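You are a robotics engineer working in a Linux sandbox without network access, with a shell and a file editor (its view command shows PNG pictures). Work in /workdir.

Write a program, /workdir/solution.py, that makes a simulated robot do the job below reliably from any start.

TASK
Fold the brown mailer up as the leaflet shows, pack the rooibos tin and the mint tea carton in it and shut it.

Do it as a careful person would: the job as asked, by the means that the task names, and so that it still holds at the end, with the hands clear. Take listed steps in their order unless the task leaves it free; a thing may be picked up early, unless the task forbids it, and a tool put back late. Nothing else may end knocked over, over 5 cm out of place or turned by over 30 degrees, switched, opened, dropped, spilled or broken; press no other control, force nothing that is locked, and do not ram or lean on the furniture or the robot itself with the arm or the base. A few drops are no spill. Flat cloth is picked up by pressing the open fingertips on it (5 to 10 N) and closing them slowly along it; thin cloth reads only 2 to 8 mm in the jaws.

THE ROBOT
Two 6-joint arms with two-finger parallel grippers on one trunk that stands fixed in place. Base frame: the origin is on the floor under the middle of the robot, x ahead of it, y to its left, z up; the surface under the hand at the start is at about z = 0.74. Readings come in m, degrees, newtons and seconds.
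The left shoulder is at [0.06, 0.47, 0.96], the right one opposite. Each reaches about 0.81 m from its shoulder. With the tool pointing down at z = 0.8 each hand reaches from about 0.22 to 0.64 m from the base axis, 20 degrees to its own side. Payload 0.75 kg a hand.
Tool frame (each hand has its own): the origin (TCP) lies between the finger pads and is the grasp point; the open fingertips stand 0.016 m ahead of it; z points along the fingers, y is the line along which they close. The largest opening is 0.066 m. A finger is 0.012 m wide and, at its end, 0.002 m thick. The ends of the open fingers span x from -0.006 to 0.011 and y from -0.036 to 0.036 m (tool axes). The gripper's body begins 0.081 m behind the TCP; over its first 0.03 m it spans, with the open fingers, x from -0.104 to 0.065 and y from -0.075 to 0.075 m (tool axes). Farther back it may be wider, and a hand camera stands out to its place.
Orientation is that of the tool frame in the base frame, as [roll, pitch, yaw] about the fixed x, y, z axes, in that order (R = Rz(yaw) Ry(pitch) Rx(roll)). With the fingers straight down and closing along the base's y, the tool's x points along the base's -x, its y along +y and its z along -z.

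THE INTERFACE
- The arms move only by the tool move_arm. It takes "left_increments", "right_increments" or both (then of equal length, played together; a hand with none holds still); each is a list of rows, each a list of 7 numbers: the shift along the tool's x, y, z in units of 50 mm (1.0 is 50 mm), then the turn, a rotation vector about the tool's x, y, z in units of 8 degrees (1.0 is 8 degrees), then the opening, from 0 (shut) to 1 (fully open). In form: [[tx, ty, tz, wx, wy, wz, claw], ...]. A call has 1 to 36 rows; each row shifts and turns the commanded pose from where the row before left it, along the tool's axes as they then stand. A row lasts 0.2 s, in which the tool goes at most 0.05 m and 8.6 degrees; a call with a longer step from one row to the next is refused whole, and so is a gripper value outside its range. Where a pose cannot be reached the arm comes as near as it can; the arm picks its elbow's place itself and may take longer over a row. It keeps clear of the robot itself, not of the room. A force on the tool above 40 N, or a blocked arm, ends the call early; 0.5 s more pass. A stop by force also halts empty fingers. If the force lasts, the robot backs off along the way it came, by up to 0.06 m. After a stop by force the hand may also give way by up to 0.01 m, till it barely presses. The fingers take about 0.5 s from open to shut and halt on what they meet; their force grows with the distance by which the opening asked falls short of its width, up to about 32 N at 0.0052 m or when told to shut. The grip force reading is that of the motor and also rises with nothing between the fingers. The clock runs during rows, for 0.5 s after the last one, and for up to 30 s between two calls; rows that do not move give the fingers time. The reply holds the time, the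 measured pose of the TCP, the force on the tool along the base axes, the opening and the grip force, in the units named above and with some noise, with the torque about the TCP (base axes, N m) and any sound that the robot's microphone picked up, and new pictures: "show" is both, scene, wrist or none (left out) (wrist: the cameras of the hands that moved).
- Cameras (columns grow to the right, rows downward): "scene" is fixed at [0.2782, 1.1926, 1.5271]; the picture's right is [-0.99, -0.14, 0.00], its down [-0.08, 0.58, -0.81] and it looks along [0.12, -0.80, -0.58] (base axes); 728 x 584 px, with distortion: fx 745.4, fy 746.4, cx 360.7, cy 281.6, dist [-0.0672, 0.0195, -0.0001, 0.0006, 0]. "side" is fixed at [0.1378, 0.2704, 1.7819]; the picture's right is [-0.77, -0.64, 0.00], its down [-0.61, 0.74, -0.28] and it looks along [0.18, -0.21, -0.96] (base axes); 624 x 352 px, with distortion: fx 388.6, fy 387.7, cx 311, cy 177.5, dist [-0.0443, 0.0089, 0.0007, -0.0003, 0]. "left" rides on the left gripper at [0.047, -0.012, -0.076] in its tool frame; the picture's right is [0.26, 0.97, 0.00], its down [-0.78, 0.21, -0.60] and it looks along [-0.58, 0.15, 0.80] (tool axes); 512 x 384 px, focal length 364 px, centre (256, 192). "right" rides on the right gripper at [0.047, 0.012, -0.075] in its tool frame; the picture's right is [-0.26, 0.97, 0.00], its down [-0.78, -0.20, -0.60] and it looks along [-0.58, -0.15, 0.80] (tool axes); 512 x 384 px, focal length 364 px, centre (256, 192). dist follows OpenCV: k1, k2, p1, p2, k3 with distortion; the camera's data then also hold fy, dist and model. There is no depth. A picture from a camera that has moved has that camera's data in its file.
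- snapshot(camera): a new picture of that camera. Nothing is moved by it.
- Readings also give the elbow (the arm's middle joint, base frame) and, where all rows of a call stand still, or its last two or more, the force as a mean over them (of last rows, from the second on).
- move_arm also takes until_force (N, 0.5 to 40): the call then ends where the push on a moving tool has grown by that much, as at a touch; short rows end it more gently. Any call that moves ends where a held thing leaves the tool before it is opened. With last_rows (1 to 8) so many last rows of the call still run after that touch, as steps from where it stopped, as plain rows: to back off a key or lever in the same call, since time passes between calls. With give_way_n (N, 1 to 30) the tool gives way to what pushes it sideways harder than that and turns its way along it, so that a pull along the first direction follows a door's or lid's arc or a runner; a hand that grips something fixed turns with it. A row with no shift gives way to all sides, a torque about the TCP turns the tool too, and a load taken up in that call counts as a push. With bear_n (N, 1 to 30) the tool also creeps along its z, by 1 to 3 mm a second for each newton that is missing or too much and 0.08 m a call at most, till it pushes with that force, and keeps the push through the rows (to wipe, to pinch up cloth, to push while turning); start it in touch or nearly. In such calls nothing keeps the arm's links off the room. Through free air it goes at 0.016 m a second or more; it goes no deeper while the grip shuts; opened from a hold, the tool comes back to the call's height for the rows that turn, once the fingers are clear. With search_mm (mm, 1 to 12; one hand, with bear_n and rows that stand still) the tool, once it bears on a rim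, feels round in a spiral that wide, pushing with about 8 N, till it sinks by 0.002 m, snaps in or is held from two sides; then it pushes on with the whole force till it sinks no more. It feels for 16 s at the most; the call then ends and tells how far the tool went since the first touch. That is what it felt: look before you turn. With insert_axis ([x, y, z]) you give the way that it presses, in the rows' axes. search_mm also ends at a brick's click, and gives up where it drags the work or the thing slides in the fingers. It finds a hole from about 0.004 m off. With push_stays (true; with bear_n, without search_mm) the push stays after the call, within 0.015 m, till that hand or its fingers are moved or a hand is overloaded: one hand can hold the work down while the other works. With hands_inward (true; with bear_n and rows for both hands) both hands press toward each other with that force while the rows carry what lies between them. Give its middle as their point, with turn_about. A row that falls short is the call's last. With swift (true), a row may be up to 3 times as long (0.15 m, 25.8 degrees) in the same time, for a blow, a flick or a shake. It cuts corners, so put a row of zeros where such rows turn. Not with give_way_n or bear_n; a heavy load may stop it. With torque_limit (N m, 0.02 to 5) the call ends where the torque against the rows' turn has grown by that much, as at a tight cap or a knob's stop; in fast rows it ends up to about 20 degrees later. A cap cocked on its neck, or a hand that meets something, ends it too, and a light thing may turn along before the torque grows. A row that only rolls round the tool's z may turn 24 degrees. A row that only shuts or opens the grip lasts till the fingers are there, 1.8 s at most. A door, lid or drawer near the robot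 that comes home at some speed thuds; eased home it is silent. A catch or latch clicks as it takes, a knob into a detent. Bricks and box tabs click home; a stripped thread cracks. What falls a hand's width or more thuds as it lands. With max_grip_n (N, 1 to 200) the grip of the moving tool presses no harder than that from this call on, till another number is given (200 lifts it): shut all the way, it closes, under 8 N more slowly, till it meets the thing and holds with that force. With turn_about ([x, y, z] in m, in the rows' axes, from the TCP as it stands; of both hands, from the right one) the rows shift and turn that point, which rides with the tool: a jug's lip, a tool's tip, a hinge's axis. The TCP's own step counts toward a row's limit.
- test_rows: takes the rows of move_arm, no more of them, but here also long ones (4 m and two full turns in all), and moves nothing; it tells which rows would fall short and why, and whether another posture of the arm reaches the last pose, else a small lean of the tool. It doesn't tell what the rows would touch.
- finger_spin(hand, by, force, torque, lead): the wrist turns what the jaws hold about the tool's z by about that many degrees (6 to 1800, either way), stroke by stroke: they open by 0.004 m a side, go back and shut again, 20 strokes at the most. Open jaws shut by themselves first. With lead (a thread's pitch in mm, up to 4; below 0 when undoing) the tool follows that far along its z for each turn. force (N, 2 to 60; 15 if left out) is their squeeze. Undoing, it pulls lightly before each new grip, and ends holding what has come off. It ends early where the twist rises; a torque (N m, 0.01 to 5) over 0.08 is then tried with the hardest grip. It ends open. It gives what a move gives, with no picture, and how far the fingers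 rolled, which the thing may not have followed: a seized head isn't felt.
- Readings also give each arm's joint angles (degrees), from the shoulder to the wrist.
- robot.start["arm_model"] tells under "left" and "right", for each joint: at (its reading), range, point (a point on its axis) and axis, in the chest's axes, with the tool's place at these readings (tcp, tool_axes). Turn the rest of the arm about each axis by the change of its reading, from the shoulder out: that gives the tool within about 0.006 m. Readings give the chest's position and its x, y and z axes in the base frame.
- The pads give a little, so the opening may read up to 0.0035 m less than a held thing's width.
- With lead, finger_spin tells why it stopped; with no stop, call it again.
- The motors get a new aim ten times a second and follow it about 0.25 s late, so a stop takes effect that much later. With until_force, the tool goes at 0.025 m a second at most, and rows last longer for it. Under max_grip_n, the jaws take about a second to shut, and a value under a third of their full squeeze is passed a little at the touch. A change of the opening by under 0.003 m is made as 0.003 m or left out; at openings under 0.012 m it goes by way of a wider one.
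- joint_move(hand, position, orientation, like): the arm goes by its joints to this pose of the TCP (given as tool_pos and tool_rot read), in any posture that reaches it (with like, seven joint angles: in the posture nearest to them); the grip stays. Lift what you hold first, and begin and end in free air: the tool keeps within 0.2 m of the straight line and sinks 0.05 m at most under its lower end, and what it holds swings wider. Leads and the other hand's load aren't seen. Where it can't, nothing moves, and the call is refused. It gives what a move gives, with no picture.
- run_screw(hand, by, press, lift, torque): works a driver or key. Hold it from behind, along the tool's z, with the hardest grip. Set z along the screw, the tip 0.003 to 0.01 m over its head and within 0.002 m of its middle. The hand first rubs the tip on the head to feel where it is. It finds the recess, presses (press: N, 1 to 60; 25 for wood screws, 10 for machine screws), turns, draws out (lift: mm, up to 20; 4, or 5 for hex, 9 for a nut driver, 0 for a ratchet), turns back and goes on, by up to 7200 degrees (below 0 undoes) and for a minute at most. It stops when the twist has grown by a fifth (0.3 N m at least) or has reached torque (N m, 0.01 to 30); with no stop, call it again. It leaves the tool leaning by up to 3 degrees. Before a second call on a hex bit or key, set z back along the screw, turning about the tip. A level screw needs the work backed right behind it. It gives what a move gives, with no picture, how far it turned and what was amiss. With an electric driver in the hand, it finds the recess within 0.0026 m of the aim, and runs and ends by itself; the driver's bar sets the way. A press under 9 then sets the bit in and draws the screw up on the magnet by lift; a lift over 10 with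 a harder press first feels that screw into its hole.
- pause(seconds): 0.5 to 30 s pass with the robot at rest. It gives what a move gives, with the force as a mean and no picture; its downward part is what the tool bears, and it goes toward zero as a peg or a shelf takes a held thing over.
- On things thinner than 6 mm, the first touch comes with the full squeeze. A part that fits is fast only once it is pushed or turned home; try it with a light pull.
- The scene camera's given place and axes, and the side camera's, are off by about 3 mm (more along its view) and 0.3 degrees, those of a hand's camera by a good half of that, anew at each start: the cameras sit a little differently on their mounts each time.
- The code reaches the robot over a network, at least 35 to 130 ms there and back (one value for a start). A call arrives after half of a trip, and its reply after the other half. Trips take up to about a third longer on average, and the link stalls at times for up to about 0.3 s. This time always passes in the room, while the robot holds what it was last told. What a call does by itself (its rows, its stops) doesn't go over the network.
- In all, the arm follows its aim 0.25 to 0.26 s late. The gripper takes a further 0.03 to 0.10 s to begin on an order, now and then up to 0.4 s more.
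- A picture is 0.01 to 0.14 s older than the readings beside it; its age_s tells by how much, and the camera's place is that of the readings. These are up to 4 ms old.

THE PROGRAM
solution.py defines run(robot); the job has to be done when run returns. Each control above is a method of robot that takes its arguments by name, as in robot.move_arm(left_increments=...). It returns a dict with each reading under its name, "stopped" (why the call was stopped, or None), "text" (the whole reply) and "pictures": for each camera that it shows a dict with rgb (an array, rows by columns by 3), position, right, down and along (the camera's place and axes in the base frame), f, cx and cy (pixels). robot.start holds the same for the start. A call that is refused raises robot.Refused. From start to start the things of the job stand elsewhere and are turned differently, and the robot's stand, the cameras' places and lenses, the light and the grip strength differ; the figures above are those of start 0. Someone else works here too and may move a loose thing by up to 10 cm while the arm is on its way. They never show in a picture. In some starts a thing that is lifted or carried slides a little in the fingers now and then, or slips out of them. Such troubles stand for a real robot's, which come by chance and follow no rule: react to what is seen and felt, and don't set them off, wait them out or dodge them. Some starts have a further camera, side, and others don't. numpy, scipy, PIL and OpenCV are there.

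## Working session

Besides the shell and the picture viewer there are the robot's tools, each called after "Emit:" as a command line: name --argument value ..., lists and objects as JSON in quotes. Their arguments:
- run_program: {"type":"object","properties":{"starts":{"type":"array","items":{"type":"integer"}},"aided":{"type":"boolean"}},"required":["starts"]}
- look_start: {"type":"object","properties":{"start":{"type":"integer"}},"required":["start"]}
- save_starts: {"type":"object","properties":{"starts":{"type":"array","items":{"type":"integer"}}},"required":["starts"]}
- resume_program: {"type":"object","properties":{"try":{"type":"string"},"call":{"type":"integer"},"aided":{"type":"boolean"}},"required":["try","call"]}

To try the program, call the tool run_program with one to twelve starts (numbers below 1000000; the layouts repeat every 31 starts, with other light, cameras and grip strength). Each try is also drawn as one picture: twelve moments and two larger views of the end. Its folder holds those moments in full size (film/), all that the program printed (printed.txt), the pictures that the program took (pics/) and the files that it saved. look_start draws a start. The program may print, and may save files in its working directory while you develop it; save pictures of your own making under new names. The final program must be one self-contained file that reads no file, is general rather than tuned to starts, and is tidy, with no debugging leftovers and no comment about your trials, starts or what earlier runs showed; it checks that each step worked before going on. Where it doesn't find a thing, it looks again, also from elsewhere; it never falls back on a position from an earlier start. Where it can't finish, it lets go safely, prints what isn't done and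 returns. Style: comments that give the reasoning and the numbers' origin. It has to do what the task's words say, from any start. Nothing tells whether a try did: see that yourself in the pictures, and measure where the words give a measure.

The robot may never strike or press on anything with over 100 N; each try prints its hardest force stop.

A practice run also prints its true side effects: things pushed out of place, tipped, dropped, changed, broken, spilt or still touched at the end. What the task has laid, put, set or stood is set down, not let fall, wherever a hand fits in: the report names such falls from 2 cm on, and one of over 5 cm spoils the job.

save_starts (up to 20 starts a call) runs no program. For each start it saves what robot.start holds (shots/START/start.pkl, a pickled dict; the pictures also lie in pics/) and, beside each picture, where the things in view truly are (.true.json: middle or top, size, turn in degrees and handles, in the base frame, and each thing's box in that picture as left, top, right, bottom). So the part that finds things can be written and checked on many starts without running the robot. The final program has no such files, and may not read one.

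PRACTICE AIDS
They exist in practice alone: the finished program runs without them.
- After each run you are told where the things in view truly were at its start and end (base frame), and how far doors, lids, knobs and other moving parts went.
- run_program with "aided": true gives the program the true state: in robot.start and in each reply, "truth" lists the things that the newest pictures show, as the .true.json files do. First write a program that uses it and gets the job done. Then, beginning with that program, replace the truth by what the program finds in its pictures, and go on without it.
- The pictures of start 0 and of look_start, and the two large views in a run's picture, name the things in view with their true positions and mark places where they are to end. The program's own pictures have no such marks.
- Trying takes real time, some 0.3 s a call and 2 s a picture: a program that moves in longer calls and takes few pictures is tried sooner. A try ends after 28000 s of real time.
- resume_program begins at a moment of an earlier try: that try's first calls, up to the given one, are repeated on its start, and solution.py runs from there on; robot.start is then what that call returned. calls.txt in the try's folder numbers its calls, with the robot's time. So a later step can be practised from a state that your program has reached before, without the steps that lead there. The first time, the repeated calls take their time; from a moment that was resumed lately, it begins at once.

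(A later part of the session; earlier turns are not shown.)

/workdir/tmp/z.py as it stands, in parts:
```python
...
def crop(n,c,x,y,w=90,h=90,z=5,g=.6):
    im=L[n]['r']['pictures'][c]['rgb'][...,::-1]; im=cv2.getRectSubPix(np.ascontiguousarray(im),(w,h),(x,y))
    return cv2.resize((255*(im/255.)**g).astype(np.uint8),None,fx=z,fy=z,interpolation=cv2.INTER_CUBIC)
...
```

```bash
cd /workdir && cat src/8_job.py
```

```text
# ---------------------------------------------------------------------------------------------------
# The job
# ---------------------------------------------------------------------------------------------------

# Poses that turn every joint a good way while the camera stays on the blank: place, azimuth, lean, yaw.
SURVEY = [pose(p, tilt(*turns)) for p, *turns in (
    ((-0.04, 0.16, 0.2), 0, 0, -20), ((0.02, 0.17, 0.13), 180, 20, -10), ((-0.04, 0.14, 0.09), 0, 0, 10),
    ((0.02, 0.2, 0.1), -90, 20, -20), ((-0.01, 0.21, 0.13), 0, 0, -75), ((0.08, 0.18, 0.13), 0, 0, -125))]


def survey(bot):
    """Find the blank, and calibrate the cameras and the arms on it. Then find the tin and the carton."""
    world = bot.world
    views = [bot.view(name, picture) for name, picture in bot.robot.start['pictures'].items()]
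    fixed = [view for view in views if view.name not in SIDES]
    for view in views:
        if view.name in SIDES:
            world.fit_mount(view)
    world.find_blank(fixed)
    world.look(fixed)
    middle, fitted = on_table(0.33, np.clip(world.mailer()[1, 3], -0.04, 0.04)), []
    for i, T in enumerate(SURVEY):
        bot.run(*(hand.plan().swing(hand.from_base(middle @ sided(hand.side, T)), OPEN).stay(2) for hand in bot.hands))
        if i in (0, len(SURVEY) - 1):
            fixed = bot.snap(bot.fixed_cameras)
            views += fixed
            if not world.look(fixed):  # the arms may have hidden it, or it has been moved
                world.find_blank(fixed)
                world.look(fixed)
        for view in bot.snap(SIDES):
            views.append(view)
            fitted += [view.name] * world.look([view])
    if min(map(fitted.count, SIDES)) < 3:
        raise Trouble('the blank is not seen clearly')
    world.map_table(views)
    for thing in bot.things:
        thing.pose = thing.sight([view for view in views if view.name not in SIDES])
        if thing.pose is None:
            thing.seek()
    for thing, hand in zip(sorted(bot.things, key=lambda thing: -thing.pose[1, 3]), bot.hands):
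        thing.hand = hand


def stages(bot):
    """The leaflet's steps: what is to be done, whether it is, how to do it, and the angles to expect after."""
    world, (left, right) = bot.world, bot.hands
    over = lambda angle, *hinges: lambda: min(map(world.angle, hinges)) > angle
    pair = lambda name: [f'{side} {name}' for side in SIDES]
    yield 'find the mailer', lambda: bot.things[0].hand is not None, lambda: survey(bot)
    yield 'raise the back wall', over(78, 'back'), lambda: back_wall(left), {
        'back': 86, 'left wing': 3, **dict.fromkeys(pair('back ear'), -15)}
    yield 'lift the front wall', over(20, 'front'), lambda: lift_front(left), {'front': 42, 'back': 82}
    yield 'raise the front wall', over(85, 'front'), lambda: front_wall(left), {
        'front': 86, **dict.fromkeys(pair('front ear'), -10)}
    for hand in bot.hands:
        both = [hand.hinge('front ear'), hand.hinge('back ear')]
        yield f'fold the {hand.side} ears in', over(80, *both), lambda: ears(hand), dict.fromkeys(both, 98)
    for hand in (right, left):
        yield (f'roll the {hand.side} wall in', lambda: side_caught(hand), lambda: side_wall(hand),
               *(side_angles(hand, *angles) for angles in (CAUGHT, ROLLED, STOOD)))
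    for thing in bot.things * 3:  # in rounds, since packing one thing or squaring the tray may shift the other
        yield f'pack the {thing.name}', lambda: thing.packed and placed(bot, FOR_TRAY, 1.5), lambda: pack(thing)
    yield 'fold the tuck flap', over(45, 'tuck'), lambda: crease_tuck(left), {'tuck': 61}
    for hand in bot.hands:
        wing = hand.hinge('wing')
        yield f'fold the {wing} in', over(82, wing), lambda: fold_wing(hand), {wing: 98}
    yield 'crease the lid', over(32, 'lid'), lambda: lean_lid(bot.nearer), {'lid': 42, 'tuck': 61}
    yield ('shut the lid', lambda: lid_angle(bot) > 88 and world.angle('tuck') > 72, lambda: shut_lid(bot.nearer.other),
           {'lid': 90, 'tuck': 90}, {'lid': 50, 'tuck': 65})


def attempt(bot, step, outcomes):
    """Do a step and look at what came of it. After any trouble the hands are first taken out."""
    for act in (step, bot.withdraw, bot.withdraw, bot.withdraw):
        try:
            act()
            return bot.watch(*outcomes)
        except Trouble as trouble:
            print('trouble:', trouble)
    raise Unfinished('the hands do not get clear, or the mailer is not seen')


def run(robot):
    bot = Bot(robot)
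    for what, done, step, *outcomes in stages(bot):
        try:
            for _ in range(5):
                if not done():
                    attempt(bot, step, outcomes)
            if not done():
                raise Unfinished('it has not held after five tries')
        except (Trouble, Unfinished) as reason:
            print(f'not done, with all that follows it: {what} ({reason})')
            with suppress(Trouble, Unfinished):
                bot.withdraw()
            return
    print('done: the mailer is folded, packed and shut')
```

View /workdir/runs/099_start620014/film.png

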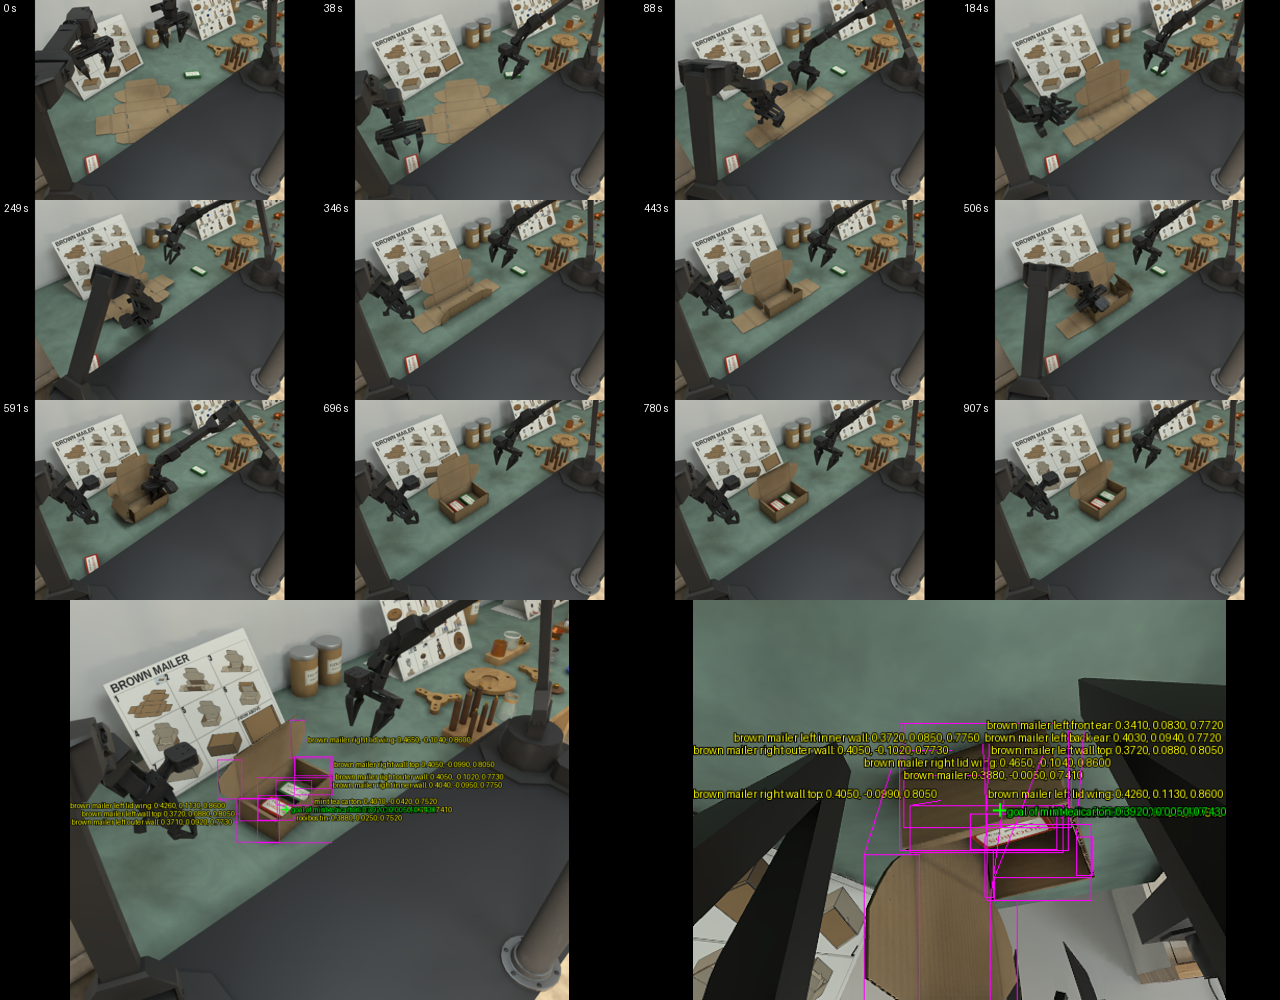

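```bash
cd /workdir && tail -110 runs/099_start620014/calls.txt | cut -c1-200; ls runs/099_start620014/pics | grep png | tail -50 | tr '\n' ' '
```

```text
220 610.7 s move_arm
221 613.7 s move_arm
222 614.9 s move_arm
223 616.1 s move_arm
224 617.6 s move_arm
225 620.8 s move_arm
226 625.7 s move_arm
227 625.7 s snapshot
228 625.8 s snapshot
229 625.9 s snapshot
230 631.9 s move_arm
231 632.0 s snapshot
232 633.8 s move_arm
233 633.9 s snapshot
234 635.6 s move_arm
235 637.6 s move_arm
236 645.6 s move_arm
237 647.2 s move_arm
238 649.4 s move_arm
239 651.2 s move_arm
240 652.2 s move_arm
241 654.4 s move_arm
242 654.5 s snapshot
243 656.5 s move_arm
244 660.9 s move_arm
245 660.9 s snapshot
246 661.0 s snapshot
247 661.2 s snapshot
248 667.1 s move_arm
249 667.3 s snapshot
250 669.1 s move_arm
251 669.2 s snapshot
252 670.8 s move_arm
253 672.8 s move_arm
254 680.7 s move_arm
255 682.7 s move_arm
256 684.9 s move_arm
257 686.7 s move_arm
258 687.7 s move_arm
259 689.9 s move_arm
260 689.9 s snapshot
261 691.8 s move_arm
262 696.2 s move_arm
263 696.2 s snapshot
264 696.3 s snapshot
265 696.4 s snapshot
266 703.2 s move_arm
267 705.2 s move_arm
268 713.4 s move_arm
269 714.6 s move_arm
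270 722.5 s move_arm
271 727.7 s move_arm
272 734.5 s move_arm
273 739.9 s move_arm
274 739.9 s snapshot
275 740.0 s snapshot
276 740.1 s snapshot
277 747.1 s move_arm
278 749.1 s move_arm
279 757.3 s move_arm
280 758.5 s move_arm
281 760.3 s move_arm
282 769.0 s move_arm
283 771.0 s move_arm
284 777.8 s move_arm
285 779.4 s move_arm
286 779.5 s snapshot
287 779.6 s snapshot
288 779.7 s snapshot
289 786.6 s move_arm
290 788.6 s move_arm
291 789.6 s move_arm
292 797.8 s move_arm
293 799.0 s move_arm
294 800.8 s move_arm
295 809.4 s move_arm
296 810.6 s move_arm
297 817.9 s move_arm
298 819.5 s move_arm
299 819.5 s snapshot
300 819.6 s snapshot
301 819.7 s snapshot
302 827.1 s move_arm
303 829.1 s move_arm
304 830.1 s move_arm
305 837.9 s move_arm
306 840.1 s move_arm
307 841.9 s move_arm
308 850.8 s move_arm
309 852.8 s move_arm
310 859.4 s move_arm
311 861.0 s move_arm
312 861.0 s snapshot
313 861.1 s snapshot
314 861.2 s snapshot
315 868.4 s move_arm
316 870.4 s move_arm
317 878.2 s move_arm
318 880.2 s move_arm
319 882.0 s move_arm
320 890.7 s move_arm
321 892.3 s move_arm
322 898.9 s move_arm
323 900.5 s move_arm
324 900.5 s snapshot
325 900.6 s snapshot
326 900.7 s snapshot
327 903.3 s move_arm
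328 905.2 s move_arm
329 907.1 s move_arm
179_right.png 180_scene.png 193_left.png 194_right.png 195_scene.png 197_left.png 198_right.png 199_scene.png 203_left.png 204_right.png 205_scene.png 211_right.png 217_right.png 218_scene.png 232_left.png 233_right.png 234_scene.png 240_left.png 246_left.png 247_scene.png 262_left.png 263_right.png 264_scene.png 266_left.png 268_left.png 277_left.png 281_left.png 282_right.png 283_scene.png 285_right.png 287_right.png 296_right.png 300_left.png 301_right.png 302_scene.png 312_left.png 313_right.png 314_scene.png 325_left.png 326_right.png 327_scene.png 338_left.png 339_right.png 340_scene.png 351_left.png 352_right.png 353_scene.png 363_left.png 364_right.png 365_scene.png 
```

```bash
cd /workdir && P=runs/099_start620014/pics && python3 - <<'E'
from PIL import Image
P='runs/099_start620014/pics/'
rows=[('300_left','301_right','302_scene'),('312_left','313_right','314_scene'),('325_left','326_right','327_scene')]
W=Image.new('RGB',(512*3,384*3))
for r,row in enumerate(rows):
    for c,n in enumerate(row):
        im=Image.open(P+n+'.png').convert('RGB')
        if 'scene' in n: im=im.crop((130,100,450,340)).resize((512,384),Image.LANCZOS)
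        W.paste(im,(512*c,384*r))
W.save('tmp/v.png')
E
cat src/5_motion.py
```

```text
# ---------------------------------------------------------------------------------------------------
# Motion
# ---------------------------------------------------------------------------------------------------

# From here a hand is clear of the mailer in any state, and its camera takes in the whole of it.
WATCH = pose([0, 0.25, 0.12], tilt(-90, 25, -90))


class Hand:
    """One arm. Its poses and forces are given in the mailer's frame, and as if it were the left arm."""

    def __init__(self, bot, side):
        self.bot, self.side, self.world, self.chain = bot, side, bot.world, bot.world.chain[side]
        self.read(bot.robot.start)
        self.restart()
        self.opening = self.width

    def read(self, reply):
        R = Rotation.from_euler('xyz', reply[self.side + '_tool_rot'], degrees=True).as_matrix()
        self.measured = pose(reply[self.side + '_tool_pos'], R)
        rough = np.radians(reply[self.side + '_joint angles'])[Chain.JOINTS]
        self.reading = self.chain.ik(self.measured, rough)  # the pose is read more finely than the joints
        self.width = reply[self.side + '_gripper_width']
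        self.moment = np.array(reply[self.side + '_moment'])

    def restart(self):
        """Take the measured pose for the commanded one, as the robot does when it stops a move."""
        self.commanded, self.q, self.force, self.way = self.measured, self.reading, NO_FORCE, np.zeros(6)

    @property
    def other(self):
        return self.bot.hands[1 - SIDES.index(self.side)]

    @property
    def offsets(self):
        return self.world.x[World.OFFSETS[self.side]]

    def true_pose(self, q):
        return self.chain.fk(q + self.offsets)

    def to_base(self, T):
        return self.world.mailer() @ sided(self.side, T)

    def from_base(self, T):
        return sided(self.side, inv(self.world.mailer()) @ T)

    @property
    def now(self):
        return self.from_base(self.true_pose(self.reading))

    @property
    def post(self):
        """Where the hand watches from. It follows the mailer, but not its turn and not far aside."""
        x, y = self.world.mailer()[:2, 3]
        return self.from_base(on_table(max(x, 0.31), np.clip(y, -0.05, 0.05)) @ sided(self.side, WATCH))

    def hinge(self, name):
        """The hinge of that name; of a pair, the one on this hand's side."""
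        return name if name in HINGES else f'{self.side} {name}'

    def angle(self, name):
        return self.world.angle(self.hinge(name))

    def plan(self):
        return Plan(self)

    def commands(self, steps):
        """For each step of a plan, the poses to command (within a row's limits), the opening and the force.

        The joints are springs with friction, so the command leads the wanted pose by the friction's lag
        and by the deflection that gives the wanted force. That sets forces far better than they are read.
        """
        out, A = [], self.commanded
        settled = (self.q if self.force.any() else self.reading).copy()
        least = np.radians(0.08)
        for q, opening, F in steps:
            T, J = self.chain.jacobian(q)
            bend, more = (J.T @ np.r_[f, np.cross(T[:3, :3] @ TIP, f)] / STIFFNESS for f in (F, F - self.force))
            # A push that only eases keeps its lead; reversing that would let go altogether.
            moves, loads = abs(q - settled) > least, (abs(more) > least) & ((F - self.force) @ F >= 0)
            self.way = np.where(moves, np.sign(q - settled), np.where(loads, np.sign(more), self.way))
            settled[moves] = q[moves]
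            B = self.chain.fk(q + self.chain.lead(q, self.way) + bend)
            distance, angle = gap(A, B)
            n = int(np.ceil(max(distance / 0.049, angle / 7.9, 1e-9)))
            out.append([(between(A, B, (k + 1) / n), opening, F) for k in range(n)])
            A, self.q, self.opening, self.force = B, q, opening, F
        return out

    def row(self, T, opening):
        """The row of move_arm that takes the commanded pose to T."""
        D, self.commanded = inv(self.commanded) @ T, T
        claw = float(np.clip(opening / OPEN, 0, 1))
        return [*(D[:3, 3] / 0.05).tolist(), *(np.degrees(rotvec(D[:3, :3])) / 8).tolist(), claw]


class Plan:
    """A hand's next moves, built up by chained calls.

    Each step lasts 0.2 s and holds the joint readings to reach, the opening, and the force that the
    fingertips are to exert. An opening or a push stays until another one is given.
    """

    def __init__(self, hand):
        self.hand, self.steps = hand, []
        self.q, self.opening, self.force = hand.q, hand.opening, hand.force

    @property
    def end(self):
        return self.hand.from_base(self.hand.true_pose(self.q))

    def add(self, q, opening, force):
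        self.q, self.opening, self.force = q, self.opening if opening is None else opening, force
        self.steps.append((self.q, self.opening, self.force))

    def reaching(self, T, true_q):
        q = true_q - self.hand.offsets
        if gap(self.hand.true_pose(q), T)[0] > 2e-4 or self.hand.chain.room(q) < 2:
            raise Trouble(f'the {self.hand.side} hand cannot reach {T[:3, 3].round(3)}')
        return q

    def line(self, *targets, opening=None, push=None, step=0.025, spin=6):
        """Straight lines through the targets, by at most step, spin and 5 N at a time."""
        hand = self.hand
        for target in targets:
            A, B, F = hand.true_pose(self.q), hand.to_base(target), self.force
            G = F if push is None else hand.world.mailer()[:3, :3] @ (push * [1, sign(hand.side), 1])
            distance, angle = gap(A, B)
            n = max(1, int(np.ceil(max(distance / step, angle / spin, np.linalg.norm(G - F) / 5) - 1e-6)))
            for t in np.arange(1, n + 1) / n:
                T = between(A, B, t)
                self.add(self.reaching(T, hand.chain.ik(T, self.q + hand.offsets)), opening, F + (G - F) * t)
        return self

    def swing(self, target, opening=None):
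        """Even turns of the joints to the target, slower at the end so that the arm does not overrun."""
        chain, start, T = self.hand.chain, self.q, self.hand.to_base(target)
        change = self.reaching(T, chain.posture(T)) - start
        path = [chain.fk(start + change * t) for t in np.linspace(0, 1, 9)]
        n = int(np.ceil(8 * max(max(d / 0.04, a / 7) for d, a in map(gap, path, path[1:]))))
        done = np.cumsum([0.5] + [1] * max(n - 1, 0) + [0.5, 0.2])
        for t in done / done[-1]:
            self.add(start + change * t, opening, NO_FORCE)
        return self

    def retire(self):
        return self.swing(self.hand.post, OPEN)

    def stay(self, n, opening=None):
        for _ in range(n):
            self.add(self.q, opening, self.force)
        return self

    def by(self, x=0.0, y=0.0, z=0.0, **options):
        return self.line(shifted(self.end, x, y, z), **options)

    def back(self, distance, **options):
        return self.line(backed(self.end, distance), **options)

    def relax(self):
        return self.line(self.end, push=NO_FORCE)

    def press(self, T, force):
        return self.line(shifted(T, z=0.006), T, step=0.01).line(T, push=-force * Z)

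    def run(self, **options):
        return self.hand.bot.run(self, **options)


class Bot:
    """The robot: it plays plans, takes pictures and keeps the World up to date."""

    def __init__(self, robot):
        self.robot, self.world = robot, World(robot.start)
        self.hands = self.left, self.right = [Hand(self, side) for side in SIDES]
        self.fixed_cameras = [name for name in robot.start['pictures'] if name not in SIDES]
        self.things = [Thing(name, self) for name in GOODS]
        self.tints, self.locked = {}, set()

    @property
    def nearer(self):
        """The hand on the side that the mailer has strayed to."""
        return self.left if self.world.mailer()[1, 3] > 0 else self.right

    def call(self, control, **arguments):
        try:
            return getattr(self.robot, control)(**arguments)
        except self.robot.Refused as refusal:
            raise Unfinished(f'the robot refused a call: {refusal}')

    def clearance(self, plans, alone=False):
        """The least room between a hand and the table, the robot's plate or (unless alone) the other hand."""
        steps = {hand: [(hand.q, hand.opening, None)] for hand in self.hands}
        steps.update({plan.hand: plan.steps for plan in plans})
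        least = np.inf
        for i in range(max(map(len, steps.values()))):
            places = {hand: (hand.side, hand.true_pose(q), opening) for hand, own in steps.items()
                      for q, opening, _ in [own[min(i, len(own) - 1)]]}
            for hand, (side, T, opening) in places.items():
                points = apply(T, hand_points(side, opening))
                if any(plan.hand is hand for plan in plans):
                    least = min(least, distance_to_plate(points), points[:BODY_POINTS, 2].min() - TABLE)
                if not alone:
                    least = min(least, distance_to_hand(points, *places[hand.other]))
        return least

    def room_to_card(self, hand, q, opening, standing=False):
        """The room between a hand and the mailer, or only those of its parts that stand off the table."""
        card = np.vstack([apply(T, CARD_POINTS[name]) for name, T in self.world.panels().items()])
        card = card[card[:, 2] > TABLE + 0.01] if standing else card
        return distance_to_hand(card, hand.side, hand.true_pose(q), opening) if len(card) else np.inf

    def run(self, *plans, carrying=False, **options):
        """Play the plans together. Returns the number of clicks heard.

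        Two kinds of stop are no mishap, and the move is taken up where it ended. Card that slides between
        closing jaws counts as lost. And a hand that presses on purpose reads up to 20 N of friction on top,
        so that a mere jolt can trip the limit; that is let pass once.
        """
        if self.clearance(plans) < -0.002:
            raise Trouble('a hand would run into the robot or the table')
        hands, n, aims, clicks = [plan.hand for plan in plans], max(len(plan.steps) for plan in plans), [], 0
        commands = [plan.hand.commands(plan.steps + plan.steps[-1:] * (n - len(plan.steps))) for plan in plans]
        for step in zip(*commands):
            aims += [{hand: poses[min(k, len(poses) - 1)] for hand, poses in zip(hands, step)}
                     for k in range(max(map(len, step)))]
        jolted = False
        while aims:
            reply = self.call('move_arm', **options, **{
                hand.side + '_increments': [hand.row(*aim[hand][:2]) for aim in aims[:36]] for hand in aims[0]})
            for hand in self.hands:
                hand.read(reply)
            clicks += reply.get('heard', '').count('click')
            stop = reply['stopped']
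            if not stop:
                aims = aims[36:]
                continue
            # A stop also eases off a hand that was holding still, which then has to press again.
            row, still = re.search(r'row (\d+)', stop), {h: (h.commanded, h.opening, h.force) for h in self.hands}
            aims = [{**still, **aim} for aim in aims[int(row[1]) - 1 if row else 0:]] or [still]
            jolt = not jolted and any(f'({hand.side} hand): the force' in stop and np.linalg.norm(F) > 8
                                      for hand, (_, _, F) in aims[0].items())
            if not (jolt or ('left the tool' in stop and not carrying)):
                for hand in self.hands:
                    hand.restart()
                raise Trouble(stop)
            aims[:1] = [{hand: (between(hand.measured, T, t), *rest) for hand, (T, *rest) in aims[0].items()}
                        for t in (0.33, 0.67, 1)]
            jolted |= jolt
            for hand in self.hands:
                hand.commanded = hand.measured
        return clicks

    def view(self, name, picture):
        hand = dict(zip(SIDES, self.hands)).get(name)
        return View(name, picture, self.tints, *((hand.reading, hand.width) if hand else ()))

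    def snap(self, cameras):
        return [self.view(name, self.call('snapshot', camera=name)['pictures'][name]) for name in cameras]

    def look(self, *outcomes, cameras=('left', 'right', 'scene')):
        """Find the mailer again. Each outcome gives angles that the last step may have left hinges at.

        The first outcome is the likeliest, but those hinges may be anywhere, or have stayed as they were.
        Any other hinge that is bent may have given by a few degrees. The mailer mostly creeps by some
        millimetres; if it is not found there, it is sought as far off as someone may have moved it.
        """
        world, views = self.world, self.snap(cameras)
        free, before = [hinge for hinge in HINGES if hinge not in self.locked], world.mailer()
        expected = outcomes[0] if outcomes else {}
        guesses = [*outcomes[1:], {hinge: world.angle(hinge) for hinge in expected}] if outcomes else []
        world.expect({hinge: world.angle(hinge) for hinge in free if abs(world.angle(hinge)) > 2}, 3)
        world.expect(expected, 8)
        for doubt, hinges in ((0.005, expected), (0.04, expected), (0.005, free), (0.08, free)):
            world.expect({hinge: world.angle(hinge) for hinge in hinges}, 8)
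            world.expect_mailer(before, doubt)
            if world.look(views, hinges, 6 if doubt < 0.01 else 14, guesses):
                if gap(before, world.mailer())[0] > 0.012:  # a fit from far off is rough
                    world.expect_mailer(world.mailer(), 0.005)
                    world.look(views, hinges)
                return views
        raise Trouble('the mailer is not seen as expected')

    def watch(self, *outcomes):
        self.run(*(hand.plan().retire().stay(2) for hand in self.hands))
        for hand in self.hands:
            # Rows give only steps, so the commanded pose is known only by counting, and a stop upsets that count
            # by some 5 mm. It shows in where the hand has come to rest, which also scatters by 1 to 2 mm.
            aim = hand.chain.fk(hand.q)
            share = np.interp(gap(hand.measured, aim)[0], [0.003, 0.008], [0.4, 1])
            hand.commanded = between(aim, hand.measured, share) @ inv(aim) @ hand.commanded
        views = self.look(*outcomes)
        for thing in self.things:
            thing.follow(views)

    def withdraw(self):
        """Ease off, let go, and take each hand out by the way that brushes least card."""
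        self.run(*(hand.plan().relax().stay(2) for hand in self.hands))
        holding = [hand for hand in self.hands if hand.width - hand.opening > 0.001]
        if holding:
            self.run(*(hand.plan().stay(4, min(hand.width + 0.02, OPEN)) for hand in holding), max_grip_n=200)
        for hand in self.hands:
            ways = []
            for back, out, up in ((0, 0, 0), (0.08, 0, 0), (0, 0, 0.09), (0, 0.08, 0.02), (0.04, 0.03, 0.08),
                                  (0, 0.03, 0), (0.12, 0, 0.02), (0, 0.06, 0.08)):
                try:
                    plan = hand.plan().back(back, step=0.01).by(y=out, z=up, step=0.01).swing(hand.post)
                except Trouble:
                    continue
                brushed = sum(max(0.004 - self.room_to_card(hand, q, opening), 0) for q, opening, _ in plan.steps)
                if self.clearance([plan]) > -0.002:
                    ways.append((brushed, plan))
            if ways:
                min(ways, key=lambda way: way[0])[1].run()
```

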